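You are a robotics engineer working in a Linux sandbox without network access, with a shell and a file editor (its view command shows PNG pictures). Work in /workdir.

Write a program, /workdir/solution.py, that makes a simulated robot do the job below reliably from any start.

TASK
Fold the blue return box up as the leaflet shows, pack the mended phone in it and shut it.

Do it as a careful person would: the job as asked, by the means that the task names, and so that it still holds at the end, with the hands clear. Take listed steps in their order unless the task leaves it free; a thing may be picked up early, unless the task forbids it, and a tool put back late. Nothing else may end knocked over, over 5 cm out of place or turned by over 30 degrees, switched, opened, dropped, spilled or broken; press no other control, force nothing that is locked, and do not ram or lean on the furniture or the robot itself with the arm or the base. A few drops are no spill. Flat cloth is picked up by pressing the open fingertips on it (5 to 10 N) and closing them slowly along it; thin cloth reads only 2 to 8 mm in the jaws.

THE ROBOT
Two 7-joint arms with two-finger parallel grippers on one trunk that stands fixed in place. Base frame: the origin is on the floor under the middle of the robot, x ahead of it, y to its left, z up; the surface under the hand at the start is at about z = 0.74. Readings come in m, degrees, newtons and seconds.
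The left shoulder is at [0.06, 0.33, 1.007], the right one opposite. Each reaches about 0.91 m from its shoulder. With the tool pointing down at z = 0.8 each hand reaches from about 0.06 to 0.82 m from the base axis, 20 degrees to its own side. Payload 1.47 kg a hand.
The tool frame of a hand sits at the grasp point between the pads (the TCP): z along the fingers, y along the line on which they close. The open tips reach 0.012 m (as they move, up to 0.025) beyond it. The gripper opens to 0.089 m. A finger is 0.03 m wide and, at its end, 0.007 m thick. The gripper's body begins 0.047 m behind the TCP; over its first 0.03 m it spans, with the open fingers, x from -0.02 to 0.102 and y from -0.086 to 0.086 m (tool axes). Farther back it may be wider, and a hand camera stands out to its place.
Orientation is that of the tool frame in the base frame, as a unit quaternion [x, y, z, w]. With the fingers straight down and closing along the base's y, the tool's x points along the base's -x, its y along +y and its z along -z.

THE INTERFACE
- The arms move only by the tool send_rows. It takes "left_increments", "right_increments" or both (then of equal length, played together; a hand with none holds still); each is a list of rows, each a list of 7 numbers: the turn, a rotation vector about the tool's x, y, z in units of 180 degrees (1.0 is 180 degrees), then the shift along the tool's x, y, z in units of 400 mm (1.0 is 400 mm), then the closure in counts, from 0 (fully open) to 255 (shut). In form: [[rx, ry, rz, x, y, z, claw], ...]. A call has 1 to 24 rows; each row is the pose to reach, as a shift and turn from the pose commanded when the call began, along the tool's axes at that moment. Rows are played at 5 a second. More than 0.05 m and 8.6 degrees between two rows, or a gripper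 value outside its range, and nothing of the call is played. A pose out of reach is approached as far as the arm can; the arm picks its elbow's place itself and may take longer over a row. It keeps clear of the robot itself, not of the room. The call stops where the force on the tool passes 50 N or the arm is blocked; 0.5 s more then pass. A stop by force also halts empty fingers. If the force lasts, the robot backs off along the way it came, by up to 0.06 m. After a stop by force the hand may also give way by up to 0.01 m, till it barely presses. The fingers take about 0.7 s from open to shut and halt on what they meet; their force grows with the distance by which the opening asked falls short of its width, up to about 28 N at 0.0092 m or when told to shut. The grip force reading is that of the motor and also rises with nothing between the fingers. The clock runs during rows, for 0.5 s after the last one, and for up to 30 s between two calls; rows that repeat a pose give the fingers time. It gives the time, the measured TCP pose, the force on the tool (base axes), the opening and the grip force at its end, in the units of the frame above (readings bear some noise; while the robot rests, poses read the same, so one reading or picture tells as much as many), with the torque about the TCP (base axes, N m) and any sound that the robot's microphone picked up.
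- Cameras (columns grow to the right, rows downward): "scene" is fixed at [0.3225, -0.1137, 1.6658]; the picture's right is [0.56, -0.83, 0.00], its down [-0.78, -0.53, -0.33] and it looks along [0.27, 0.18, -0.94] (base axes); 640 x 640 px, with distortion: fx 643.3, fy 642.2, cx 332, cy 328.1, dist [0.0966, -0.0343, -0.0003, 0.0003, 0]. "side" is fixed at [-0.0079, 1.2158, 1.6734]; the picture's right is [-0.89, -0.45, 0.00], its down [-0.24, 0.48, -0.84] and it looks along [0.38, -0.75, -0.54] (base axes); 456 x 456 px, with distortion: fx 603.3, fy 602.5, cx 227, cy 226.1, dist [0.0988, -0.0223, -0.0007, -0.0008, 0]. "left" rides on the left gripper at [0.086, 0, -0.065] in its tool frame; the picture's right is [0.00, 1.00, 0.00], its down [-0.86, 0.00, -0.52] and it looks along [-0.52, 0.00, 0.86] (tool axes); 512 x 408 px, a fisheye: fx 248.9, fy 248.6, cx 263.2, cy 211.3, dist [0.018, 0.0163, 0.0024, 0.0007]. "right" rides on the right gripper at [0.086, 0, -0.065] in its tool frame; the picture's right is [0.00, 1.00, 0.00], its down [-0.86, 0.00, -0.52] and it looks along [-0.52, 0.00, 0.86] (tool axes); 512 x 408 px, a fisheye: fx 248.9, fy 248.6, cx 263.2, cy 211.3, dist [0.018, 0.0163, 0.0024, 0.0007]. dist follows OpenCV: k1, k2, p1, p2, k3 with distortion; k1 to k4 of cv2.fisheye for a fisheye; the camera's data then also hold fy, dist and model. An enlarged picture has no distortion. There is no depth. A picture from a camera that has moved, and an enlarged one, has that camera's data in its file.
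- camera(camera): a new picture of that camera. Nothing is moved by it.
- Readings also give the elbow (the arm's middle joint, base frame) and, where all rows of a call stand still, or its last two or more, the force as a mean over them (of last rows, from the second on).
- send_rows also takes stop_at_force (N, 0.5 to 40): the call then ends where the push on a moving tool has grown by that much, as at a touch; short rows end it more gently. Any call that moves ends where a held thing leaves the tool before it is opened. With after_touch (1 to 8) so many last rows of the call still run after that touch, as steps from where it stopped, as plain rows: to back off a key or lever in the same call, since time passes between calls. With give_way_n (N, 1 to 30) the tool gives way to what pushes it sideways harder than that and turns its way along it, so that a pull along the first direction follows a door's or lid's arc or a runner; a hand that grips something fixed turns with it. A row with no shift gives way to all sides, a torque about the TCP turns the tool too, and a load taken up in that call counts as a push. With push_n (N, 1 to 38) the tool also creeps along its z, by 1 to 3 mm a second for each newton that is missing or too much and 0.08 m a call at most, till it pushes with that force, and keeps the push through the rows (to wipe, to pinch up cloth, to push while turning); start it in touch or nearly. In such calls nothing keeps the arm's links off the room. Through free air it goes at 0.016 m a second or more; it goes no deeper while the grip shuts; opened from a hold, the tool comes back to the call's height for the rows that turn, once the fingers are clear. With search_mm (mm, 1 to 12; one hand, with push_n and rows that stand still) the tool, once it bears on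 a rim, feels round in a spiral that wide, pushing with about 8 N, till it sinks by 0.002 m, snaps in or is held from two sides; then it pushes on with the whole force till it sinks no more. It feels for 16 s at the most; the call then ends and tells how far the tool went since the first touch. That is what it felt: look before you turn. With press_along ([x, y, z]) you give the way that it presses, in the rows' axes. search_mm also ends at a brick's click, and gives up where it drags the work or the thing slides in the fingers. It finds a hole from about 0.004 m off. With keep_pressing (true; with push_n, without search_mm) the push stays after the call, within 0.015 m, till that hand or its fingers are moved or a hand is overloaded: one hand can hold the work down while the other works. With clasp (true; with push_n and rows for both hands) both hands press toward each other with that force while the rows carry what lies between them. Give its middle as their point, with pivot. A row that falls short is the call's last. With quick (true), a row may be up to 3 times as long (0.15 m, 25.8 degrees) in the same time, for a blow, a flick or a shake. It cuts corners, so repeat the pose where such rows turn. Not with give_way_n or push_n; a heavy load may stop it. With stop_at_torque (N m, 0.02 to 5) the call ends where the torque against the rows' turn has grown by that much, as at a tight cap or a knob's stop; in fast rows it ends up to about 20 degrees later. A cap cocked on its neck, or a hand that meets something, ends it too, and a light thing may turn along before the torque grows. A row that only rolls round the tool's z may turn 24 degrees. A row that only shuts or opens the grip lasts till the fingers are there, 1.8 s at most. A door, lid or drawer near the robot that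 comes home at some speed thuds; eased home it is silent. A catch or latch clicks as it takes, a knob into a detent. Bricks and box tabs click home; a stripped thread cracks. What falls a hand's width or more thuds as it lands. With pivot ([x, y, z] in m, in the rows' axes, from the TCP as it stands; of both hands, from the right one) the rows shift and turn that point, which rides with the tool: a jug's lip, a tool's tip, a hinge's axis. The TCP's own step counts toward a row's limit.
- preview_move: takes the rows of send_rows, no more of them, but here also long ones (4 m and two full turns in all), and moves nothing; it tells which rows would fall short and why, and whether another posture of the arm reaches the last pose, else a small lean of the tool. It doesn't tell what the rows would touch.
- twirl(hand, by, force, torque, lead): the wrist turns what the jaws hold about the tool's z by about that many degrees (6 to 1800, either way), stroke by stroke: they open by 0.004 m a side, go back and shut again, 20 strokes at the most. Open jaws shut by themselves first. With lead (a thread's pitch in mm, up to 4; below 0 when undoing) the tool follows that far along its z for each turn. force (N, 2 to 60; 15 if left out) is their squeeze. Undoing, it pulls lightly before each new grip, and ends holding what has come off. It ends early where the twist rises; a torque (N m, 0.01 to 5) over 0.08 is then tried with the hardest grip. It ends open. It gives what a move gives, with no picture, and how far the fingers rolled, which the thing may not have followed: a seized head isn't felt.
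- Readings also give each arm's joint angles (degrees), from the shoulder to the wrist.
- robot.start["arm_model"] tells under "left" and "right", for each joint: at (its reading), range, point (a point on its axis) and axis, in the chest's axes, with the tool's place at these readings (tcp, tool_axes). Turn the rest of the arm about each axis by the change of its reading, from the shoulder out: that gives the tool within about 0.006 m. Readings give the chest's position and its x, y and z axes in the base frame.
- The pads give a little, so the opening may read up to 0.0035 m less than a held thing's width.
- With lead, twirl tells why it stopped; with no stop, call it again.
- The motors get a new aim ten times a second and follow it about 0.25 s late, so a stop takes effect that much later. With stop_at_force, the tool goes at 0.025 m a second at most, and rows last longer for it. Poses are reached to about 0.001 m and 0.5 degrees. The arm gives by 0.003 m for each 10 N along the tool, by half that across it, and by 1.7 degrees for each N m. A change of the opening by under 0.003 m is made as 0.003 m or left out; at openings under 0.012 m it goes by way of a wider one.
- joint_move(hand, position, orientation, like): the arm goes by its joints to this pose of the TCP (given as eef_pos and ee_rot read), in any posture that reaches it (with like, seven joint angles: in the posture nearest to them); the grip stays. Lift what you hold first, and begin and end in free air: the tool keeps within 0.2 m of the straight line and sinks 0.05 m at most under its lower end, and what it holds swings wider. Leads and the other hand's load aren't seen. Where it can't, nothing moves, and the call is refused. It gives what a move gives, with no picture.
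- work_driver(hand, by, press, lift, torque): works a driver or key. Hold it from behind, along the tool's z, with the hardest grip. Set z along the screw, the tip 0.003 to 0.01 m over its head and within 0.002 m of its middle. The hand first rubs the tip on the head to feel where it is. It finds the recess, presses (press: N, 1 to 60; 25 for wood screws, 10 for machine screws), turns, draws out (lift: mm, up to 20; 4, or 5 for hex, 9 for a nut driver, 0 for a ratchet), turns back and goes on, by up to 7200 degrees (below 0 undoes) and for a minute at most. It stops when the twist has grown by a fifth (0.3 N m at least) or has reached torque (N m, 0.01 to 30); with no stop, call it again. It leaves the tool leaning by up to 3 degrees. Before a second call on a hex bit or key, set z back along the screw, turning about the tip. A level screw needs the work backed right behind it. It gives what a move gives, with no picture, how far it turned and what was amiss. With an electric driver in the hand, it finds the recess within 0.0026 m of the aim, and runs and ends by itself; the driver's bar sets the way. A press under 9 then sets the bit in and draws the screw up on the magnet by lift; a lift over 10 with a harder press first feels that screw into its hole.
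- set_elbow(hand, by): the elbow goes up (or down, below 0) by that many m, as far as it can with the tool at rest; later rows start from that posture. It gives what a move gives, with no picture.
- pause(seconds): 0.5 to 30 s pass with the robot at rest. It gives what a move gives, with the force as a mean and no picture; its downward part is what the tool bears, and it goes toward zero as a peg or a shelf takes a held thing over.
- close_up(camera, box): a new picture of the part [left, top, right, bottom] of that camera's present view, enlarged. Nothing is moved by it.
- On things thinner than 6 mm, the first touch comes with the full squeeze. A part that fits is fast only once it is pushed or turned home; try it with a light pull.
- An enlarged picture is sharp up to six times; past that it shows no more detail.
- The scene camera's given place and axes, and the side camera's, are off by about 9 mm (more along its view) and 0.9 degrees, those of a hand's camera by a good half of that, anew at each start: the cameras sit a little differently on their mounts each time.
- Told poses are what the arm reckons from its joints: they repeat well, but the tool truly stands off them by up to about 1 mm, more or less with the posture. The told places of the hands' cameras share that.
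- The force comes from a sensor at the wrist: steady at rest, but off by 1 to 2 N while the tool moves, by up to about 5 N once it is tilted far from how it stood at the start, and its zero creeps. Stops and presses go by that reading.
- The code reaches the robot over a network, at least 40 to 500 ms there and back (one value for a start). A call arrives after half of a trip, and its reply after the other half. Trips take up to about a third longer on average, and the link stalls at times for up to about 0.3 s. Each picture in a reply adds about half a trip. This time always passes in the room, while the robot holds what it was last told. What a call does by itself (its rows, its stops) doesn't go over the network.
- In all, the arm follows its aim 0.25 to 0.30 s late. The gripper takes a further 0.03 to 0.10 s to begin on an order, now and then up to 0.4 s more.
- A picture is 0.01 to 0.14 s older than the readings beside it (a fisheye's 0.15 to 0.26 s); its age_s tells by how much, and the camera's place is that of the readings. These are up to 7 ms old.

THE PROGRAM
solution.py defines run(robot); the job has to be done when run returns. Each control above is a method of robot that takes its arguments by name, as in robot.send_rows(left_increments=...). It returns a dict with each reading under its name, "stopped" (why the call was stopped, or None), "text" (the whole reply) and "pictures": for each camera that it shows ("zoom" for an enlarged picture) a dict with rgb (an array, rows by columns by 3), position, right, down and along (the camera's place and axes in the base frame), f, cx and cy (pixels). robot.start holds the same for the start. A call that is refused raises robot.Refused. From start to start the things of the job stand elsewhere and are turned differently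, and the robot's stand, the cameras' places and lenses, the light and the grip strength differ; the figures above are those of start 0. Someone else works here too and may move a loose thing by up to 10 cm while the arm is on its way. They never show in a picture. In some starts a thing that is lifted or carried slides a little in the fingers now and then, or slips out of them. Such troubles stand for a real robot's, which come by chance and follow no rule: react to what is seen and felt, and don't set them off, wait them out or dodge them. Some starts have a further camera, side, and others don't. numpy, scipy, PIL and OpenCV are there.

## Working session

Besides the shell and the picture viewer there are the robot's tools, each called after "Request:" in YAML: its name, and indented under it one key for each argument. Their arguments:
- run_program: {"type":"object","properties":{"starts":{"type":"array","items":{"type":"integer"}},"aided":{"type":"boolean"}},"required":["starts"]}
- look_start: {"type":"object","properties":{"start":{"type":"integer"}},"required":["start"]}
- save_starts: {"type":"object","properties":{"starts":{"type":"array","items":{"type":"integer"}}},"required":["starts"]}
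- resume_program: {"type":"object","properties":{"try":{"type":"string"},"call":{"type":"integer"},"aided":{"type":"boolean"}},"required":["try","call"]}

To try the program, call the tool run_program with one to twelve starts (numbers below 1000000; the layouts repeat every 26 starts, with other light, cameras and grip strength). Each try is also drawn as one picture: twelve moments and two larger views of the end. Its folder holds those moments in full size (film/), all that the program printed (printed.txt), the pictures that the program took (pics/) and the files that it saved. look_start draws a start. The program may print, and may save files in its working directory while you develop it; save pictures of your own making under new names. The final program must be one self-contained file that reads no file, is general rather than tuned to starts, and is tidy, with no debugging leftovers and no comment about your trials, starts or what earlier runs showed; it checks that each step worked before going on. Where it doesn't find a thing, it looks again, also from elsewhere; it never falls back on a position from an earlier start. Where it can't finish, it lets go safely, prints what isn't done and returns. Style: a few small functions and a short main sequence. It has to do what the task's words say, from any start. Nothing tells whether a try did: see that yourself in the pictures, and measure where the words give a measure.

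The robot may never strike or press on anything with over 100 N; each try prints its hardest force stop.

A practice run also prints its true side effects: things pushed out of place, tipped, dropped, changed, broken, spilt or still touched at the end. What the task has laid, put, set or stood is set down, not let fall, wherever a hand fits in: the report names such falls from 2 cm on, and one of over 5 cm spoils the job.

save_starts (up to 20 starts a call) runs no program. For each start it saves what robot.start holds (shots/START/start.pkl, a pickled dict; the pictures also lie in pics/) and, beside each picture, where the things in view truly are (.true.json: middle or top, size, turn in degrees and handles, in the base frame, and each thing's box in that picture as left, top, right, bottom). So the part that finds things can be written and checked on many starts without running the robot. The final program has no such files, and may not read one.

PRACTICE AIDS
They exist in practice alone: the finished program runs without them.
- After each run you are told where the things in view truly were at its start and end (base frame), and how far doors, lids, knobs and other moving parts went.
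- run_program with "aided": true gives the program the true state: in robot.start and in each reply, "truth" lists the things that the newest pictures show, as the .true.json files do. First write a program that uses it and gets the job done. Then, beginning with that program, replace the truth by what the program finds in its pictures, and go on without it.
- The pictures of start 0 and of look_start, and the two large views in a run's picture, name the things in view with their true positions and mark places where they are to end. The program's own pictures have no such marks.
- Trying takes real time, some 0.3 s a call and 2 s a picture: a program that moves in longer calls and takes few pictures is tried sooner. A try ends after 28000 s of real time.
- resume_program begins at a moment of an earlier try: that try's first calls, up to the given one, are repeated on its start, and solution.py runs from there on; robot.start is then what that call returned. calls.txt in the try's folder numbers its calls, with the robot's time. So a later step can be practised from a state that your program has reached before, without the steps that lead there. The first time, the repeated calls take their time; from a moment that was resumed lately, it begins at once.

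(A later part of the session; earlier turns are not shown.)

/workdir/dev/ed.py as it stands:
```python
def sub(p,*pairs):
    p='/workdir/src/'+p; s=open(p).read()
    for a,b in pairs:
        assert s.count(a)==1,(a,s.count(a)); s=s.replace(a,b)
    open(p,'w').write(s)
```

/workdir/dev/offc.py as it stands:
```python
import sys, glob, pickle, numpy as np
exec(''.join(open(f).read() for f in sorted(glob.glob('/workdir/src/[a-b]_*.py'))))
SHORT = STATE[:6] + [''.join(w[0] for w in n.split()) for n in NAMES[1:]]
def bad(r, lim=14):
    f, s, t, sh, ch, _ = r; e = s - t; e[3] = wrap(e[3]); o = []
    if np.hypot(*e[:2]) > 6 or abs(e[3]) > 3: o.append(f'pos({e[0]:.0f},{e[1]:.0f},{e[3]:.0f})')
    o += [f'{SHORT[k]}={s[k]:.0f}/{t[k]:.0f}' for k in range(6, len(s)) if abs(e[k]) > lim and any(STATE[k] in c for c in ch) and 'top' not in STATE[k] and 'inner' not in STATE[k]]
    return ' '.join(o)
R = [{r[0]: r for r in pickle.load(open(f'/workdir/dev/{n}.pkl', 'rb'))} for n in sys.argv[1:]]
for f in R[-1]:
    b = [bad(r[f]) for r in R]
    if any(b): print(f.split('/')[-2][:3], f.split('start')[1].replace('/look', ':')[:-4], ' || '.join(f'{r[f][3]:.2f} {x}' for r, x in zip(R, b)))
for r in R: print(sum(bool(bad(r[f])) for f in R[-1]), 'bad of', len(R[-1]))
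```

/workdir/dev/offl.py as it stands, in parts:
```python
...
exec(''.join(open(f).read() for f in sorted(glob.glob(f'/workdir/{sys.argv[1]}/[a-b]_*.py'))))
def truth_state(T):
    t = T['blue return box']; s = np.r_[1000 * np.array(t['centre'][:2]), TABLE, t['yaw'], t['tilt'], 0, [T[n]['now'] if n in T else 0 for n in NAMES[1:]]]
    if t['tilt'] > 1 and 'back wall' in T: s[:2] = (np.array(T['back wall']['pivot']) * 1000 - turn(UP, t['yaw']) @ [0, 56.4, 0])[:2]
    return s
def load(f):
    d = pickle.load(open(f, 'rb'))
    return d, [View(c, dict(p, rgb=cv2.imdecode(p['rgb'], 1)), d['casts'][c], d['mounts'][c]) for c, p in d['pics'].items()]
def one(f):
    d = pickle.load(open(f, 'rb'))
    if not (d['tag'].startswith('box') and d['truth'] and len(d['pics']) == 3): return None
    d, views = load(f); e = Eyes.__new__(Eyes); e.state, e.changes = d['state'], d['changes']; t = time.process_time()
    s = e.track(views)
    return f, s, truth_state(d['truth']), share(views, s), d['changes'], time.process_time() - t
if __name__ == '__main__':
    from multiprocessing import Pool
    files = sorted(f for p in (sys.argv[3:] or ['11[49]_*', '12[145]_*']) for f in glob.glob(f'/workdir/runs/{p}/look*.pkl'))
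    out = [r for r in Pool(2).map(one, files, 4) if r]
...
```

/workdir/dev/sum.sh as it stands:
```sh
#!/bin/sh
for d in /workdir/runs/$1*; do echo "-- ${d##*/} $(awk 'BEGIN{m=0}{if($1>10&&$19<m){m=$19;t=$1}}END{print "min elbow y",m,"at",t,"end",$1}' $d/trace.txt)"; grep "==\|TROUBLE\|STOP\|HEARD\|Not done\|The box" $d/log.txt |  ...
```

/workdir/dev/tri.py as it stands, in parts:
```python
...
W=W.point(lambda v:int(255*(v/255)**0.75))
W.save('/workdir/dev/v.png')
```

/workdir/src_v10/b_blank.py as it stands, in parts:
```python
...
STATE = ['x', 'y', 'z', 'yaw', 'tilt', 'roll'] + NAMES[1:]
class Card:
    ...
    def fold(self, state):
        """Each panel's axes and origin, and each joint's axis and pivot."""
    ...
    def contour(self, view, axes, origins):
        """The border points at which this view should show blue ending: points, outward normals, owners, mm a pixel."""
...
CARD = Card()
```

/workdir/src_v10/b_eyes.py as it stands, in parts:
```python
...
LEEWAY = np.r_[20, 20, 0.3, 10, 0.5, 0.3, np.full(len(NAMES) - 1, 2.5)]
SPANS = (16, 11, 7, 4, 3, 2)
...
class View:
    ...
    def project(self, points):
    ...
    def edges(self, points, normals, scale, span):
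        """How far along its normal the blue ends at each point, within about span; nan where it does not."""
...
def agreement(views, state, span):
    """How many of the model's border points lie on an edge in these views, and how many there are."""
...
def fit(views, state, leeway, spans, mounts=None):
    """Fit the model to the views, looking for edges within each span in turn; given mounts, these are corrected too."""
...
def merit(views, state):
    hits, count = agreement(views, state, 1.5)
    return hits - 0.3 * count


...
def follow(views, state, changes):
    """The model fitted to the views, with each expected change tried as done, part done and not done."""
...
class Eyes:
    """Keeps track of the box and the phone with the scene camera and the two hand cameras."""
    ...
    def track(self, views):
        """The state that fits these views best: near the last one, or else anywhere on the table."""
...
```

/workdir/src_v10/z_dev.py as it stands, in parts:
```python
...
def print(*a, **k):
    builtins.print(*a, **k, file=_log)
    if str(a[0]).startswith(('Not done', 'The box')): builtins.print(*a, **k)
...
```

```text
truly, at the start (base frame, m): blue return box middle [0.491, 0.125, 0.741], turned -66.0 degrees; mended phone middle [0.527, -0.16, 0.748], turned 145.0 degrees; blue return box inside top [0.495, 0.126, 0.743], turned -66.0 degrees; blue return box right front ear middle [0.469, -0.017, 0.741], turned to -0.0 degrees (shut 90.0, open 0.0); blue return box left outer wall middle [0.441, 0.236, 0.741], turned to -0.0 degrees (shut 90.0, open 0.0); blue return box left wall top middle [0.429, 0.261, 0.741], turned to 0.0 degrees (shut 90.0, open 0.0); blue return box left front ear middle [0.37, 0.201, 0.741], turned to -0.0 degrees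 (shut 90.0, open 0.0); blue return box right inner wall middle [0.565, -0.036, 0.741], turned to 0.0 degrees (shut 90.0, open 0.0); blue return box left inner wall middle [0.418, 0.286, 0.741], turned to 0.0 degrees (shut 90.0, open 0.0); blue return box right wall top middle [0.553, -0.012, 0.741], turned to 0.0 degrees (shut 90.0, open 0.0); blue return box right outer wall middle [0.542, 0.013, 0.741], turned to 0.0 degrees (shut 90.0, open 0.0); blue return box left back ear middle [0.514, 0.266, 0.741], turned to 0.0 degrees (shut 90.0, open 0.0); blue return box front wall middle [0.418, 0.091, 0.741], turned to 0.0 degrees (shut 90.0, open 0.0); blue return box back wall middle [0.565, 0.158, 0.741], turned to -0.0 degrees (shut 90.0, open 0.0); blue return box left lid wing middle [0.595, 0.286, 0.741], turned to 0.0 degrees (shut 90.0, open 0.0); blue return box right back ear middle [0.613, 0.049, 0.741], turned to 0.0 degrees (shut 90.0, open 0.0)
truly, at the end (base frame, m): blue return box middle [0.503, 0.006, 0.741], turned 0.0 degrees; mended phone middle [0.51, 0.009, 0.751], turned 91.0 degrees; blue return box inside top [0.503, 0.01, 0.743], turned 0.0 degrees; blue return box back wall middle [0.502, 0.062, 0.766], turned to 91.1 degrees (shut 90.0, open 0.0); blue return box front wall middle [0.503, -0.05, 0.765], turned to 89.4 degrees (shut 90.0, open 0.0); blue return box tuck flap middle [0.503, -0.047, 0.764], turned to 88.1 degrees (shut 90.0, open 0.0); blue return box left back ear middle [0.407, 0.038, 0.764], turned to 89.5 degrees (shut 90.0, open 0.0); blue return box left wall top middle [0.407, 0.006, 0.79], turned to 87.6 degrees (shut 90.0, open 0.0); blue return box left front ear middle [0.408, -0.026, 0.765], turned to 89.5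 degrees (shut 90.0, open 0.0); blue return box lid middle [0.503, 0.007, 0.787], turned to 91.3 degrees (shut 90.0, open 0.0); blue return box left lid wing middle [0.415, 0.006, 0.77], turned to 88.6 degrees (shut 90.0, open 0.0); blue return box left inner wall middle [0.411, 0.006, 0.766], turned to 91.5 degrees (shut 90.0, open 0.0); blue return box left outer wall middle [0.404, 0.006, 0.766], turned to 89.4 degrees (shut 90.0, open 0.0); blue return box right back ear middle [0.598, 0.038, 0.764], turned to 89.5 degrees (shut 90.0, open 0.0); blue return box right wall top middle [0.598, 0.007, 0.79], turned to 89.6 degrees (shut 90.0, open 0.0); blue return box right front ear middle [0.598, -0.026, 0.765], turned to 89.5 degrees (shut 90.0, open 0.0)
truly, parts that move: blue return box right front ear turns from 90 (shut) to 0 (open) degrees: -0 at the start, -44.5 to 147.9 on the way, 89.5 at the end; blue return box left outer wall turns from 90 (shut) to 0 (open) degrees: -0 at the start, -0.3 to 90.7 on the way, 89.4 at the end; blue return box left wall top turns from 90 (shut) to 0 (open) degrees: 0 at the start, 0 to 98.4 on the way, 87.6 at the end; blue return box left front ear turns from 90 (shut) to 0 (open) degrees: -0 at the start, -44.5 to 141.6 on the way, 89.5 at the end; blue return box right inner wall turns from 90 (shut) to 0 (open) degrees: 0 at the start, 0 to 109.9 on the way, 89.5 at the end; blue return box left inner wall turns from 90 (shut) to 0 (open) degrees: 0 at the start, 0 to 110 on the way, 91.5 at the end; blue return box right wall top turns from 90 (shut) to 0 (open) degrees: 0 at the start, 0 to 99.4 on the way, 89.6 at the end; blue return box right outer wall turns from 90 (shut) to 0 (open) degrees: 0 at the start,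 0 to 91 on the way, 89.4 at the end
The box is folded and shut, with the phone in it.

start 4015: the program ran to its end; ended at 857 s after 471 calls; force stops 0; side effects: none; picture: runs/128_start4015/film.png
truly, at the start (base frame, m): blue return box middle [0.45, 0.001, 0.741], turned -8.0 degrees; mended phone middle [0.445, -0.247, 0.748], turned -170.0 degrees; blue return box inside top [0.45, 0.005, 0.743], turned -8.0 degrees; blue return box front wall middle [0.439, -0.078, 0.741], turned to 0.0 degrees (shut 90.0, open 0.0); blue return box right front ear middle [0.557, -0.094, 0.741], turned to -0.0 degrees (shut 90.0, open 0.0); blue return box left back ear middle [0.343, 0.096, 0.741], turned to 0.0 degrees (shut 90.0, open 0.0); blue return box back wall middle [0.461, 0.081, 0.741], turned to -0.0 degrees (shut 90.0, open 0.0); blue return box left outer wall middle [0.329, 0.018, 0.741], turned to 0.0 degrees (shut 90.0, open 0.0); blue return box left wall top middle [0.301, 0.022, 0.741], turned to 0.0 degrees (shut 90.0, open 0.0); blue return box left lid wing middle [0.369, 0.175, 0.741], turned to 0.0 degrees (shut 90.0, open 0.0); blue return box left inner wall middle [0.275, 0.026, 0.741], turned to 0.0 degrees (shut 90.0, open 0.0); blue return box lid middle [0.472, 0.159, 0.741], turned to -0.0 degrees (shut 90.0, open 0.0); blue return box left front ear middle [0.321, -0.061, 0.741], turned to -0.0 degrees (shut 90.0, open 0.0); blue return box right outer wall middle [0.571, -0.016, 0.741], turned to 0.0 degrees (shut 90.0, open 0.0); blue return box tuck flap middle [0.483, 0.234, 0.741], turned to -0.0 degrees (shut 90.0, open 0.0); blue return box right back ear middle [0.579, 0.063, 0.741], turned to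 0.0 degrees (shut 90.0, open 0.0)
truly, at the end (base frame, m): blue return box middle [0.471, 0.003, 0.741], turned 1.0 degrees; mended phone middle [0.473, 0.008, 0.751], turned 91.0 degrees; blue return box inside top [0.471, 0.007, 0.743], turned 1.0 degrees; blue return box back wall middle [0.47, 0.059, 0.766], turned to 91.2 degrees (shut 90.0, open 0.0); blue return box front wall middle [0.472, -0.054, 0.765], turned to 89.3 degrees (shut 90.0, open 0.0); blue return box tuck flap middle [0.472, -0.051, 0.764], turned to 88.2 degrees (shut 90.0, open 0.0); blue return box lid middle [0.471, 0.004, 0.787], turned to 91.2 degrees (shut 90.0, open 0.0); blue return box left back ear middle [0.376, 0.034, 0.764], turned to 89.5 degrees (shut 90.0, open 0.0); blue return box left front ear middle [0.376, -0.03, 0.765], turned to 89.5 degrees (shut 90.0, open 0.0); blue return box left wall top middle [0.376, 0.002, 0.79], turned to 84.5 degrees (shut 90.0, open 0.0); blue return box right back ear middle [0.566, 0.036, 0.764], turned to 89.5 degrees (shut 90.0, open 0.0); blue return box right wall top middle [0.566, 0.004, 0.789], turned to 92.3 degrees (shut 90.0, open 0.0); blue return box left lid wing middle [0.384, 0.002, 0.77], turned to 88.7 degrees (shut 90.0, open 0.0); blue return box right front ear middle [0.567, -0.028, 0.765], turned to 89.5 degrees (shut 90.0, open 0.0); blue return box left inner wall middle [0.38, 0.002, 0.767], turned to 94.6 degrees (shut 90.0, open 0.0); blue return box left outer wall middle [0.373, 0.002, 0.766], turned to 89.4 degrees (shut 90.0, open 0.0)
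truly, parts that move: blue return box front wall turns from 90 (shut) to 0 (open) degrees: 0 at the start, 0 to 146.7 on the way, 89.3 at the end; blue return box right front ear turns from 90 (shut) to 0 (open) degrees: -0 at the start, -28.2 to 146.8 on the way, 89.5 at the end; blue return box left back ear turns from 90 (shut) to 0 (open) degrees: 0 at the start, -7.4 to 144.1 on the way, 89.5 at the end; blue return box back wall turns from 90 (shut) to 0 (open) degrees: -0 at the start, -0 to 138.1 on the way, 91.2 at the end; blue return box left outer wall turns from 90 (shut) to 0 (open) degrees: 0 at the start, 0 to 90.9 on the way, 89.4 at the end; blue return box left wall top turns from 90 (shut) to 0 (open) degrees: 0 at the start, 0 to 97.7 on the way, 84.5 at the end; blue return box left lid wing turns from 90 (shut) to 0 (open) degrees: 0 at the start, 0 to 145 on the way, 88.7 at the end; blue return box left inner wall turns from 90 (shut) to 0 (open) degrees: 0 at the start, 0 to 109.9 on the way, 94.6 at the end
The box is folded and shut, with the phone in it.
```

```bash
cd /workdir && dev/sum.sh 128 | sed "s/HEARD '[a-z ]*click[^;]*;/c/g" | cut -c1-420; for s in 4005 4010; do grep "PHONE\|set down\|phone " runs/128_start$s/log.txt | tail -6; done; grep -B7 -A8 "limit" runs/128_start4004/log.txt | cut -c1-170
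```

```text
-- 128_start4004 min elbow y -344 at 495 end 1039
64s == CALIB11 [637,30,55] lay [599.8 55.9]; STOP stopped in row 21 (right hand): the force on the tool passed its limit at 50 N ; the command [-0.7, 3.8, 5.4] [-1.0, -2.7, 2.5];283s TROUBLE an arm ran into something ;346s == raising the back wall (2) ; c c807s == folding a wing of the lid (4) ;The box is folded and shut, with the phone in it.;
-- 128_start4005 min elbow y -345 at 477 end 894
65s == CALIB11 [575,23,-54] lay [610.8 49.9]; c c STOP stopped in row 6 (right hand): the held thing left the too;The box is folded and shut, with the phone in it.;
-- 128_start4006 min elbow y -344 at 560 end 972
65s == CALIB11 [542,149,-156] lay [560.8 108.3];259s == sliding the blank into place (2) ; c cThe box is folded and shut, with the phone in it.;
-- 128_start4007 min elbow y -348 at 326 end 824
61s == CALIB11 [584,-0,-69] lay [626.2 16. ]; c cThe box is folded and shut, with the phone in it.;
-- 128_start4008 min elbow y -345 at 182 end 834
57s == CALIB11 [598,84,143] lay [570.6 47.7]; c cThe box is folded and shut, with the phone in it.;
-- 128_start4009 min elbow y -368 at 628 end 867
61s == CALIB11 [394,-18,-40] lay [422.8 15.9]; c c STOP stopped in row 7 (right hand): the held thing left the too;The box is folded and shut, with the phone in it.;
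-- 128_start4010 min elbow y -343 at 437 end 798
57s == CALIB11 [458,105,-96] lay [503. 100.7]; c cThe box is folded and shut, with the phone in it.;
-- 128_start4011 min elbow y -345 at 495 end 964
66s == CALIB11 [566,154,-55] lay [603. 180.4]; c546s == locking a side wall (2) ; cThe box is folded and shut, with the phone in it.;
-- 128_start4012 min elbow y -343 at 472 end 886
68s == CALIB11 [581,78,7] lay [575.9 122.3]; c cThe box is folded and shut, with the phone in it.;
-- 128_start4013 min elbow y -347 at 78 end 752
57s == CALIB11 [540,83,2] lay [538.5 127.5]; c cThe box is folded and shut, with the phone in it.;
-- 128_start4014 min elbow y -344 at 536 end 968
70s == CALIB11 [492,124,-65] lay [532.5 143.2]; c cThe box is folded and shut, with the phone in it.;
-- 128_start4015 min elbow y -367 at 606 end 856
65s == CALIB11 [450,0,-8] lay [456.7 44.6]; c c STOP stopped in row 7 (right hand): the held thing left the too;The box is folded and shut, with the phone in it.;
792s PHONE46 [ 548.5 -295.8] 0
800s phone 49.9 s=-0.7 z=17.0 w=50 F=(-0.4,-0.7,-0.3) 
809s set down s=-0.7 z=6.9 w=50 F=(-0.8,-0.4,0.9) 
818s PHONE48 [535.8   2.8] 0
821s == packing the phone (1) 
The box is folded and shut, with the phone in it.
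712s PHONE50 [ 470.5 -294.2] 0
718s phone 50.1 s=1.0 z=16.8 w=50 F=(1.0,-0.1,-1.6) 
725s set down s=1.1 z=7.7 w=50 F=(1.0,-0.1,-0.1) 
733s PHONE52 [511.    2.8] 0
734s == packing the phone (1) 
The box is folded and shut, with the phone in it.
248s LOOK26 0.65 [519,17,4] fw=88 bw=15 lfe=-17 rfe=-17 
248s == raising the front wall (1) 
261s hold s=15.6 z=3.0 w=0 F=(-1.1,0.8,13.3) 
262s LOOK27 0.68 [519,18,4] fw=85 bw=15 lfe=-18 rfe=-17 
266s rest s=278.1 z=6.1 w=0 F=(-0.6,0.2,0.2) 
272s lid up s=67.3 z=161.0 w=0 F=(0.7,0.1,0.1) 
273s LOOK28 0.54 [519,18,4] fw=84 bw=82 l=9 lfe=-18 rfe=-17 
  STOP stopped in row 21 (right hand): the force on the tool passed its limit at 50 N (the readings are from after the stop); the command [-0.7, 3.8, 5.4] [-1.0, -2.7, 2.
283s TROUBLE an arm ran into something 
292s LOOK29 0.66 [529,-60,7] fw=84 bw=60 l=-5 lfe=-18 rfe=-18 
304s hold s=17.5 z=2.5 w=0 F=(-0.3,-0.2,13.5) 
306s LOOK30 0.64 [528,-61,7] fw=84 bw=58 l=-3 lfe=-17 rfe=-17 
316s over s=29.3 z=36.7 w=0 F=(10.5,-2.7,11.8) 
318s over s=24.3 z=32.5 w=0 F=(11.0,-1.4,15.0) 
319s over s=23.8 z=32.0 w=0 F=(9.3,0.1,15.7) 
320s over s=23.9 z=32.0 w=0 F=(6.4,1.6,16.8) 
```

View /workdir/runs/128_start4005/film.png

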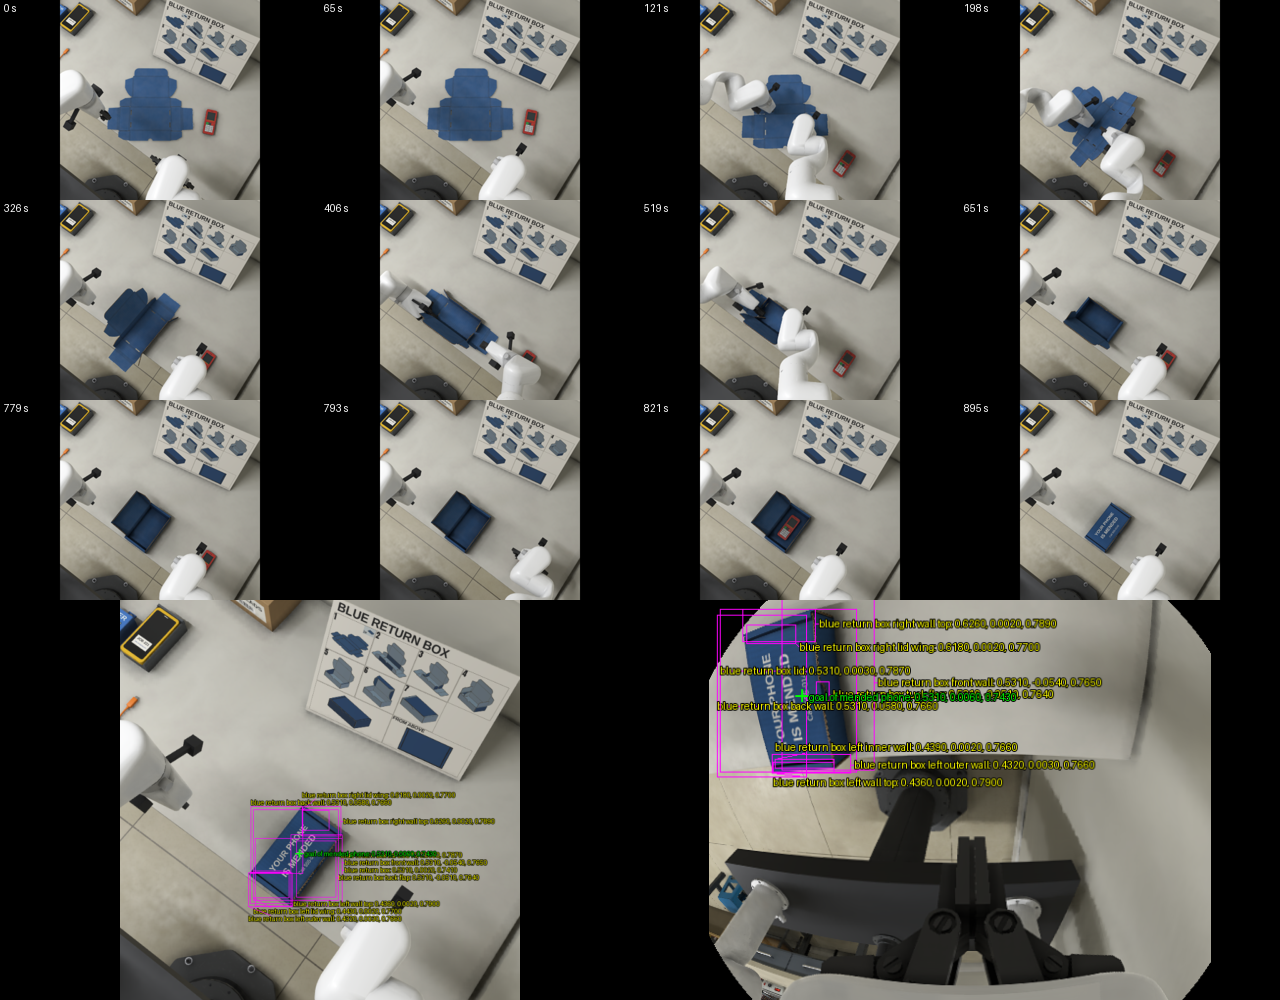

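```bash
cd /workdir && F='s/[lr][fb]e=\(8[0-9]\|9[0-9]\|-[0-9]*\) //g; s/[lr]\(ow\|wt\|iw\)=\(8[2-9]\|9[0-6]\) //g'; awk '$1+0>=600 && $1+0<=850' runs/128_start4004/log.txt | sed "$F" | cut -c1-130; echo; awk '$1+0>=425 && $1+0<=547 || /HEARD/' runs/128_start4011/log.txt | sed "$F" | grep -v "table\|edge" | cut -c1-130
```

```text
601s pressed s=91.2 z=49.6 w=0 F=(0.5,-5.0,16.1) 
613s LOOK40 0.51 [527,64,90] fw=93 bw=88 l=-19 lwt=97 row=81 rwt=74 riw=60 
613s == locking a side wall (1) 
624s astride s=34.7 z=144.6 w=62 F=(-0.1,-0.2,-0.3) 
627s lid held 3.3 s=35.6 z=145.0 w=3 F=(-0.1,0.1,-0.2) 
635s wing s=62.9 z=120.7 w=0 F=(0.9,1.2,1.6) 
648s off s=157.7 z=140.6 w=0 F=(-0.8,0.3,0.7) 
661s LOOK41 0.51 [532,65,89] fw=93 bw=91 l=-21 rwt=75 riw=60 rlw=32 
672s astride s=35.3 z=142.7 w=62 F=(-0.2,-0.3,-0.1) 
676s lid held 3.0 s=35.3 z=142.1 w=3 F=(0.2,0.3,-0.3) 
683s wing s=63.0 z=121.9 w=0 F=(0.5,0.5,0.4) 
697s off s=157.3 z=141.2 w=0 F=(-0.8,0.2,0.6) 
711s LOOK42 0.51 [532,64,89] fw=93 bw=90 l=-22 rwt=75 riw=60 rlw=33 
721s astride s=35.1 z=142.8 w=62 F=(-0.1,-0.0,0.0) 
725s lid held 3.3 s=35.4 z=142.3 w=3 F=(0.1,0.3,-0.5) 
732s wing s=62.2 z=121.9 w=0 F=(0.5,0.6,1.0) 
746s off s=156.9 z=140.6 w=0 F=(-1.0,0.6,0.2) 
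759s LOOK43 0.56 [534,62,89] fw=92 bw=90 l=-21 rwt=75 riw=60 rlw=46 
769s astride s=34.5 z=144.7 w=62 F=(0.2,0.3,-0.4) 
772s lid held 3.0 s=34.8 z=143.7 w=3 F=(-0.4,0.1,-0.1) 
780s wing s=61.4 z=122.1 w=0 F=(0.4,0.7,0.4) 
793s off s=156.3 z=140.7 w=0 F=(-1.4,-0.3,0.6) 
807s LOOK44 0.53 [537,61,89] fw=91 bw=91 l=-22 row=81 rwt=75 riw=60 rlw=90 
807s == folding a wing of the lid (4) 
818s astride s=34.7 z=142.2 w=62 F=(-0.6,0.1,0.7) 
821s lid held 3.0 s=34.7 z=142.2 w=3 F=(-1.0,0.1,0.6) 
829s wing s=62.4 z=121.8 w=0 F=(1.9,0.6,0.4) 
843s off s=156.6 z=140.3 w=0 F=(-0.3,-0.1,-0.6) 

430s lifted s=131.1 z=72.3 w=45 F=(1.8,-0.4,-0.2) 
434s LOOK33 0.64 [526,65,90] fw=87 bw=91 l=-24 low=11 lwt=12 liw=18 
441s rising s=98.2 z=62.9 w=0 F=(1.3,-0.3,2.5) 
444s peak s=88.9 z=54.3 w=0 F=(5.7,-4.2,15.3) 
447s corner s=78.4 z=43.2 w=0 F=(1.1,-3.5,17.6) 
452s open s=79.5 z=45.7 w=54 F=(-0.9,0.1,3.5) 
453s astride s=74.5 z=45.2 w=33 F=(0.4,-0.9,-0.9) 
456s half s=61.4 z=21.7 w=43 F=(-0.2,-0.5,0.9) 
458s rolled s=70.0 z=9.7 w=34 F=(0.6,-0.7,3.4) 
460s closing s=95.7 z=9.2 w=14 F=(-1.4,-0.4,-1.8) 
466s closed s=96.1 z=9.7 w=9 F=(1.7,0.2,-2.1) 
470s free s=96.1 z=69.5 w=36 F=(0.2,-0.5,-0.3) 
473s pressed s=91.3 z=53.4 w=0 F=(4.5,-6.6,19.7) 
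476s pressed s=85.3 z=46.1 w=0 F=(-3.7,-1.6,5.9) 
480s pressed s=94.2 z=53.3 w=0 F=(4.9,-7.7,20.4) 
496s LOOK34 0.43 [527,63,89] fw=90 bw=89 l=-22 
509s astride s=81.1 z=17.3 w=50 F=(-1.7,-2.9,-3.9) 
514s clamped s=81.1 z=17.3 w=3 F=(-0.8,-5.3,4.6) 
517s LOOK35 0.59 [528,65,90] fw=87 bw=90 l=-23 lwt=75 liw=80 
524s closed s=96.6 z=10.2 w=9 F=(2.3,0.1,-0.2) 
528s free s=96.3 z=69.1 w=36 F=(0.8,-0.9,-0.1) 
  HEARD 'click, click'
530s pressed s=91.2 z=51.3 w=0 F=(3.4,-6.9,16.1) 
546s LOOK36 0.40 [531,63,89] fw=92 bw=88 l=-21 lwt=75 liw=80 
546s == locking a side wall (2) 
  HEARD 'click, click'
```

```bash
cd /workdir && cat > dev/sv.py <<'E'
import sys; args = sys.argv[1:]; sys.argv = ['', 'src', 'x']; __name__ = 'm'; exec(open('/workdir/dev/offl.py').read())
np.set_printoptions(suppress=True, precision=1, linewidth=200)
rows = []
for a in args:
    r, s, n, *force = a.split(':'); f = f'/workdir/runs/{r}_start{s}/look{int(n):03d}.pkl'; d, views = load(f); row = []
    e = Eyes.__new__(Eyes); e.state, e.changes = d['state'], d['changes']
    if force:
        st = d['state'].copy()
        for c in d['changes']:
            for k, v in c.items(): st[STATE.index(k)] = v
        st = fit(views, st, LEEWAY, SPANS)
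    else: st = e.track(views)
    print(a, st, 'merit', round(merit(views, st), 1), [np.round(agreement([v], st, 1.5)) for v in views])
    for v in views:
        axes, origins, _, _ = CARD.fold(st); P, N, _, sc = CARD.contour(v, axes, origins); off = v.edges(P, N, sc, 3); px = v.project(P)
        im = cv2.convertScaleAbs(v.lens['rgb'][..., ::-1], alpha=1.3); h = 100 if v.camera == 'scene' else 130
        c = np.int32((px.max(0) + px.min(0)) / 2).clip(h, np.array(im.shape[1::-1]) - h); k = 420 / 2 / h
        im = cv2.resize(im[c[1] - h:c[1] + h, c[0] - h:c[0] + h], (420, 420), interpolation=cv2.INTER_CUBIC)
        for p, o in zip(px, off): cv2.circle(im, tuple(np.int32((p - c + h + .5) * k).tolist()), 1, (0, 255, 0) if abs(o) < 1.5 else (0, 0, 255), -1)
        row.append(im)
    rows.append(np.hstack(row))
cv2.imwrite('/workdir/dev/v.png', np.vstack(rows))
E
python3 dev/sv.py 128:4004:41 128:4004:41:f
```

```text
128:4004:41 [532.3  64.9 739.4  89.3   0.7   0.3  92.8  90.6 -21.1   0.5  83.9  82.3  86.2  96.5  90.    0.1  85.3  85.6  82.8  74.6  60.3  32.3] merit 119.0 [array([ 76., 164.]), array([ 94., 207.]), array([102., 141.])]
128:4004:41:f [532.1  63.2 739.9  89.4   0.6   0.2  92.5  91.6 -21.8  -1.8  85.1  84.   88.4  96.5  90.   -1.6  85.3  85.6  80.6  75.   60.5  88. ] merit 106.0 [array([ 68., 156.]), array([120., 214.]), array([ 71., 139.])]
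```

View /workdir/dev/v.png

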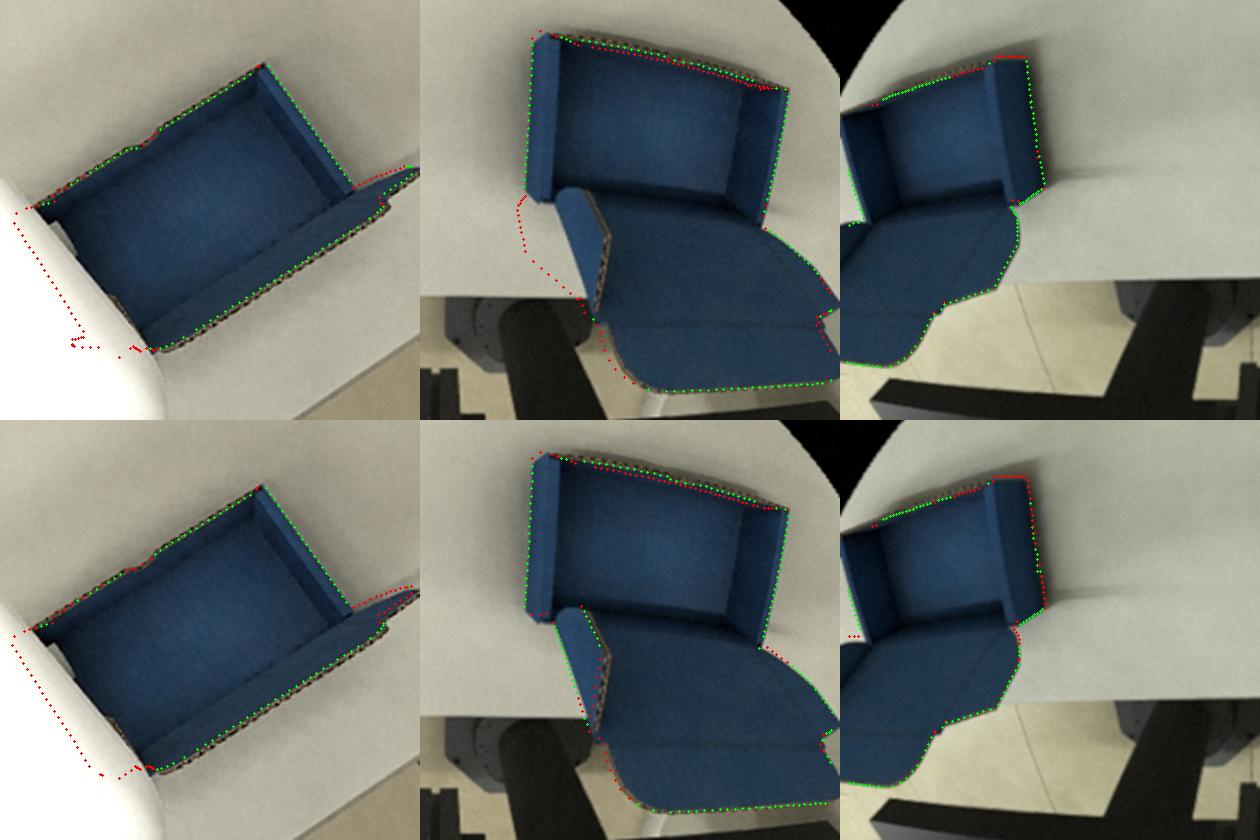

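```bash
cd /workdir && python3 - <<'E'
s=open('dev/offl.py').read()
s=s.replace("if not (d['tag'].startswith('box') and d['truth'] and len(d['pics']) == 3): return None","if not (d['tag'].startswith('box') and len(d['pics']) == 3): return None")
s=s.replace("    return f, s, truth_state(d['truth']), share","    t0 = s.copy()\n    for c in d['changes']:\n        for k, v in c.items():\n            if k not in ('x', 'y', 'yaw'): t0[STATE.index(k)] = v\n    return f, s, truth_state(d['truth']) if d['truth'] else t0, share")
s=s.replace("['11[49]_*', '12[145]_*']","['11[49]_*', '12[14568]_*']")
s=s.replace("def truth_state","""if os.environ.get('M'):
    SP, PEN = map(float, os.environ['M'].split(','))
    def merit(views, state):
        hits, count = agreement(views, state, SP)
        return hits - PEN * count
def truth_state""")
open('dev/offl.py','w').write(s)
s=open('dev/offc.py').read()
s=s.replace("> 6 or","> 9 or").replace("and 'top' not in","and not (STATE[k] == 'lid' and t[k] > 85 and s[k] > 86) and 'top' not in")
open('dev/offc.py','w').write(s)
E
export OMP_NUM_THREADS=1 OPENBLAS_NUM_THREADS=1; (python3 dev/offl.py src o_old; M=3,0.4 python3 dev/offl.py src o_3) 2>&1; python3 dev/offc.py o_old o_3
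```

```text
1185 mean time 0.3828374148210972 max 2.795667918999982
1185 mean time 0.38429750090717274 max 2.905469466999989
119 217:036 0.50 row=38/90 || 0.50 row=38/90
119 217:037 0.57 row=69/90 || 0.57 row=69/90
125 224:041 0.39 low=95/14 || 0.39 low=95/14
125 225:038 0.56 lfe=87/16 || 0.57 
125 225:042 0.30 lfe=89/16 || 0.30 lfe=89/16
125 225:046 0.10 pos(-11,-34,5) lfe=90/16 low=29/1 || 0.10 pos(-11,-35,4) lfe=89/16 low=29/1
125 225:050 0.10 pos(-11,-34,5) lfe=90/16 low=29/1 || 0.10 pos(-11,-34,5) lfe=90/16 low=29/1
126 226:052 0.58 tf=28/53 || 0.58 tf=28/53
128 4004:029 0.66 bw=60/11 || 0.66 bw=60/11
128 4004:041 0.51 rlw=32/86 || 0.49 
128 4004:042 0.51 rlw=33/86 || 0.50 
128 4004:043 0.56 rlw=46/86 || 0.52 
128 4011:035 0.59 low=86/51 || 0.59 low=86/51
13 bad of 1185
9 bad of 1185
```

```bash
cd /workdir && python3 - <<'E'
exec(open('dev/ed.py').read())
sub('b_eyes.py',('''    hits, count = agreement(views, state, 1.5)
    return hits - 0.3 * count
''','''    hits, count = agreement(views, state, 3)
    return hits - 0.4 * count
'''))
E
cat > dev/marg.py <<'E'
import sys; sys.argv = ['', 'src', 'x']; __name__ = 'm'; exec(open('/workdir/dev/offl.py').read())
import collections
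R = pickle.load(open('/workdir/dev/o_3.pkl', 'rb')); G = collections.defaultdict(list)
for f, s, t, sh, ch, _ in R:
    if '/125_' in f or '/124_' in f or '/126_' in f: continue
    for c in ch:
        for k, v in c.items():
            if k in ('x', 'y', 'yaw') or 'top' in k or 'inner' in k: continue
            G[k, round(v)].append((s[STATE.index(k)], f.split('start')[1].replace('/look', ':')[:-4]))
for k, v in sorted(G.items()):
    a = np.array([x[0] for x in v]); print(k, len(a), np.round(np.percentile(a, [0, 5, 50, 95, 100])), min(v)[1])
print(np.round(np.percentile([r[3] for r in R if '/125_' not in r[0]], [0, 0.5, 2, 10, 50]), 2), sorted((round(r[3], 2), r[0][-26:-4]) for r in R if '/125_' not in r[0])[:6])
E
python3 dev/marg.py; python3 dev/sv.py 119:217:36 128:4011:36; grep -A3 -B3 "LOOK36" runs/119_start217/log.txt | cut -c1-200
```

```text
('back wall', 11) 28 [11. 11. 12. 13. 60.] 217:020
('back wall', 77) 27 [76. 77. 79. 80. 80.] 211:029
('back wall', 80) 27 [76. 78. 80. 81. 82.] 4011:028
('back wall', 90) 67 [88. 89. 90. 92. 92.] 217:037
('front wall', 70) 27 [60. 64. 71. 75. 75.] 211:025
('front wall', 88) 27 [86. 86. 89. 91. 91.] 230:025
('left back ear', 83) 27 [79. 80. 83. 85. 85.] 217:028
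('left back ear', 90) 35 [77. 83. 90. 90. 90.] 217:030
('left front ear', -18) 27 [-29. -27. -23. -13. -10.] 219:024
('left front ear', 83) 27 [74. 77. 82. 88. 92.] 217:028
('left front ear', 90) 35 [76. 82. 90. 90. 90.] 217:030
('left lid wing', 86) 26 [85. 87. 90. 94. 96.] 222:044
('left outer wall', 10) 27 [ 6.  7. 10. 14. 15.] 222:035
('left outer wall', 45) 12 [85. 86. 88. 89. 90.] 4013:030
('left outer wall', 51) 9 [47. 62. 88. 89. 89.] 217:031
('left outer wall', 90) 35 [51. 85. 88. 89. 90.] 217:030
('lid', -37) 26 [-45. -44. -40. -36. -36.] 215:041
('lid', -21) 82 [-28. -27. -22. -17. -15.] 219:040
('lid', 0) 1 [-5. -5. -5. -5. -5.] 4004:029
('lid', 4) 26 [ 3.  3.  6. 10. 12.] 4011:052
('lid', 9) 27 [ 8.  9. 11. 12. 13.] 4007:028
('lid', 91) 26 [ 90.  90.  91. 108. 110.] 4013:047
('right back ear', 83) 26 [79. 80. 82. 83. 84.] 4010:040
('right back ear', 90) 31 [84. 85. 90. 90. 90.] 4015:036
('right front ear', -18) 27 [-29. -28. -23. -13. -11.] 222:028
('right front ear', 83) 26 [73. 73. 78. 83. 85.] 209:036
('right front ear', 90) 31 [84. 85. 90. 91. 93.] 4015:036
('right lid wing', 86) 29 [84. 85. 88. 90. 91.] 215:039
('right outer wall', 10) 26 [ 7.  8. 10. 13. 21.] 222:041
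('right outer wall', 45) 12 [81. 84. 88. 89. 89.] 4004:040
('right outer wall', 51) 5 [69. 73. 87. 88. 88.] 217:037
('right outer wall', 90) 31 [38. 84. 88. 89. 90.] 217:036
('tilt', 0) 28 [-2. -1.  0.  0.  1.] 4011:027
('tilt', 4) 27 [0. 0. 1. 6. 7.] 4011:025
('tilt', 11) 27 [10. 10. 11. 11. 12.] 4009:026
('tilt', 13) 27 [ 1.  1. 14. 15. 15.] 213:026
('tuck flap', 45) 26 [37. 38. 43. 50. 54.] 211:050
('tuck flap', 53) 26 [51. 51. 54. 56. 56.] 4009:043
('tuck flap', 88) 26 [88. 88. 88. 97. 97.] 208:051
[0.38 0.41 0.47 0.56 0.65] [(np.float64(0.38), '/128_start4014/look030'), (np.float64(0.39), '/128_start4011/look037'), (np.float64(0.4), '/128_start4011/look028'), (np.float64(0.4), '/128_start4011/look036'), (np.float64(0.4), 's/114_start230/look027'), (np.float64(0.41), '/128_start4011/look030')]
119:217:36 [515.7  61.3 739.8  88.9   0.8   0.   92.5  87.8 -20.   -0.2  90.   90.   86.3  89.1  89.4  -1.7  93.   90.   38.2  36.3  43.8  -2.7] merit 169.7 [array([128., 232.]), array([118., 252.]), array([ 80., 148.])]
128:4011:36 [531.1  62.9 740.   89.2  -1.3  -0.2  91.6  88.3 -21.5   2.5  90.   90.   87.6  75.3  80.1   0.7 -24.    0.6   0.7  -0.   -0.    1.4] merit 114.0 [array([ 66., 264.]), array([156., 250.]), array([ 53., 147.])]
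655s closing s=95.0 z=9.2 w=14 F=(1.7,-0.4,-1.1) [510,63,89] fw=88 bw=90 l=-21 lfe=90 lbe=90 low=90 lwt=87 liw=93 rfe=90 rbe=90 row=89 rwt=72 riw=101
SABOTAGE left
666s free s=94.8 z=69.8 w=36 F=(-0.3,-0.6,-0.8) [510,63,89] fw=89 bw=90 l=-21 lfe=90 lbe=90 low=90 lwt=87 liw=94 rfe=90 rbe=90 row=90 rwt=77 riw=102
678s LOOK36 0.50 [516,61,89] fw=93 bw=88 l=-20 lfe=90 lbe=90 low=86 lwt=89 liw=89 rfe=93 rbe=90 row=38 rwt=36 riw=44 | err (6.7,-0.7,-0.1) row=38/90 rwt=36/78 riw=44/102
694s holds s=94.6 z=25.1 w=10 F=(1.0,-1.3,6.8) [511,62,89] fw=89 bw=90 l=-21 lfe=90 lbe=90 low=90 lwt=86 liw=95 rfe=90 rbe=90 row=90 rwt=78 riw=101
697s LOOK37 0.57 [512,59,89] fw=88 bw=88 l=-19 lfe=90 lbe=90 low=90 lwt=89 liw=89 rfe=93 rbe=90 row=69 rwt=48 riw=59 | err (1.1,-3.4,-0.3) liw=89/95 row=69/90 rwt=48/78 riw=59/101
704s catch s=124.8 z=63.1 w=46 F=(0.3,-0.5,-0.3) [511,62,89] fw=89 bw=90 l=-21 lfe=90 lbe=90 low=90 lwt=86 liw=95 rfe=90 rbe=90 row=90 rwt=78 riw=100
```

View /workdir/dev/v.png

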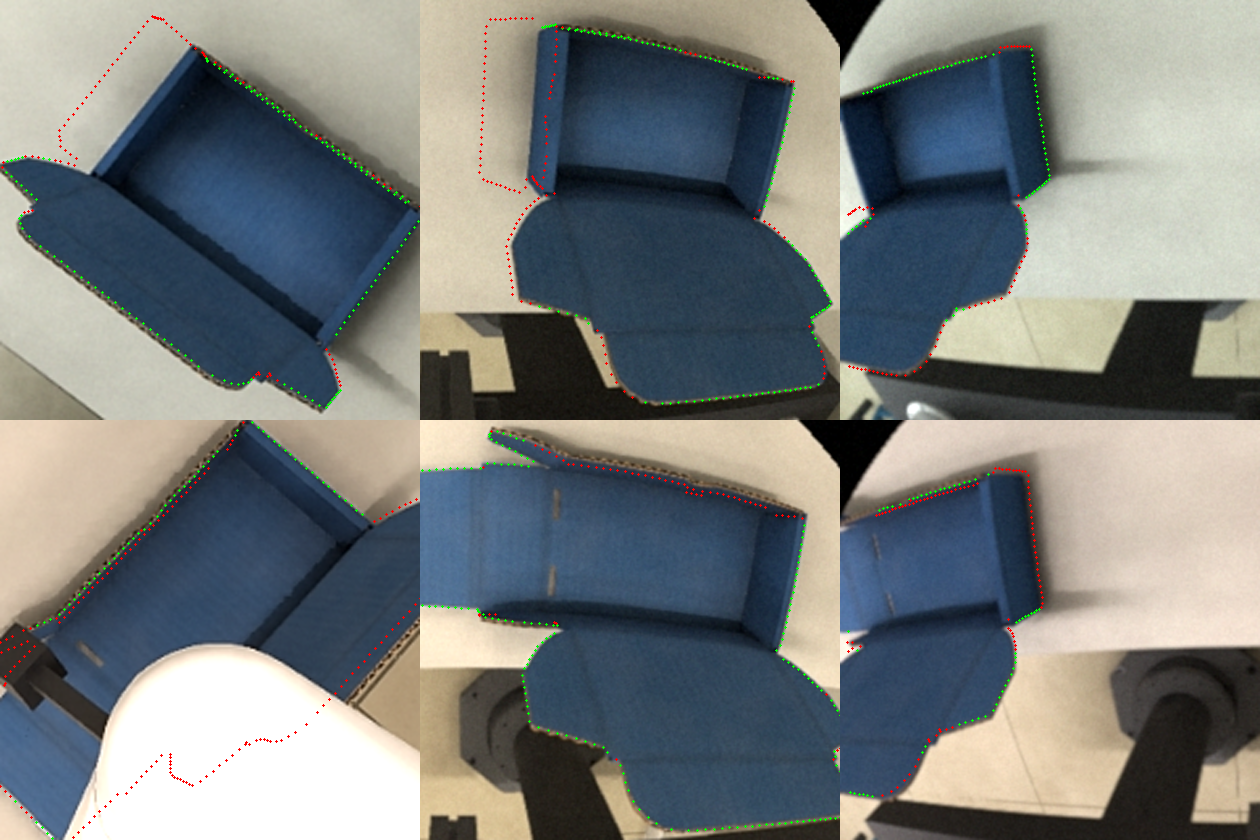

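```bash
cd /workdir && cat > dev/hy.py <<'E'
import sys; args = sys.argv[1:]; sys.argv = ['', 'src', 'x']; __name__ = 'm'; exec(open('/workdir/dev/offl.py').read())
np.set_printoptions(suppress=True, precision=0, linewidth=200)
_m = merit
def merit(views, st):
    m = _m(views, st); print(f'{m:5.0f}', st[[0, 1, 3, 6, 7, 8]], st[G], *[np.round(agreement([v], st, 3)) for v in views]); return m
for a in args:
    r, s, n = a.split(':'); d, views = load(f'/workdir/runs/{r}_start{s}/look{int(n):03d}.pkl'); print(a, d['changes'], d['state'][:4])
    G = [STATE.index(k) for k in d['changes'][0]]; follow(views, d['state'], d['changes'][:1])
E
python3 dev/hy.py 119:217:36 119:217:37 128:4004:41
```

```text
119:217:36 [{'right outer wall': 90, 'right wall top': 90, 'right inner wall': 90}, {'right front ear': 90, 'right back ear': 90}] [512.  60. 740.  89.]
  143 [516.  60.  89.  86.  87. -19.] [89. 90. 88.] [121. 180.] [131. 206.] [114. 171.]
  154 [516.  61.  89.  93.  88. -20.] [11.  7. 19.] [164. 242.] [141. 263.] [110. 146.]
  168 [516.  61.  89.  93.  88. -20.] [38. 36. 44.] [164. 232.] [141. 236.] [110. 148.]
  111 [515.  61.  89.  86.  88. -20.] [80. 80. 73.] [ 98. 181.] [115. 187.] [111. 164.]
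  125 [516.  61.  89.  87.  88. -20.] [ 89. 105. 102.] [118. 182.] [101. 202.] [130. 176.]
119:217:37 [{'back wall': 90}, {'right outer wall': 51, 'right wall top': 50, 'right inner wall': 62}] [516.  61. 740.  89.]
   84 [512.  59.  89.  88.  89. -20.] [89.] [ 86. 196.] [101. 180.] [ 91. 109.]
   84 [512.  59.  89.  88.  89. -20.] [89.] [ 86. 196.] [101. 179.] [ 91. 109.]
   84 [512.  59.  89.  88.  89. -20.] [89.] [ 86. 196.] [101. 179.] [ 91. 109.]
   84 [512.  59.  89.  88.  89. -20.] [89.] [ 86. 196.] [101. 179.] [ 91. 109.]
   84 [512.  59.  89.  88.  89. -20.] [89.] [ 86. 196.] [101. 179.] [ 91. 109.]
128:4004:41 [{'right lid wing': 86}, {'lid': -21}] [527.  64. 740.  90.]
  156 [532.  64.  90.  92.  91. -21.] [90.] [ 92. 154.] [154. 205.] [109. 139.]
  135 [532.  65.  89.  93.  91. -21.] [0.] [ 99. 171.] [125. 209.] [121. 144.]
  144 [532.  65.  89.  93.  91. -21.] [33.] [ 99. 164.] [126. 207.] [124. 141.]
  152 [532.  64.  89.  93.  91. -21.] [60.] [ 93. 156.] [144. 203.] [115. 141.]
  154 [532.  64.  89.  93.  91. -21.] [92.] [ 93. 156.] [152. 216.] [115. 140.]
```

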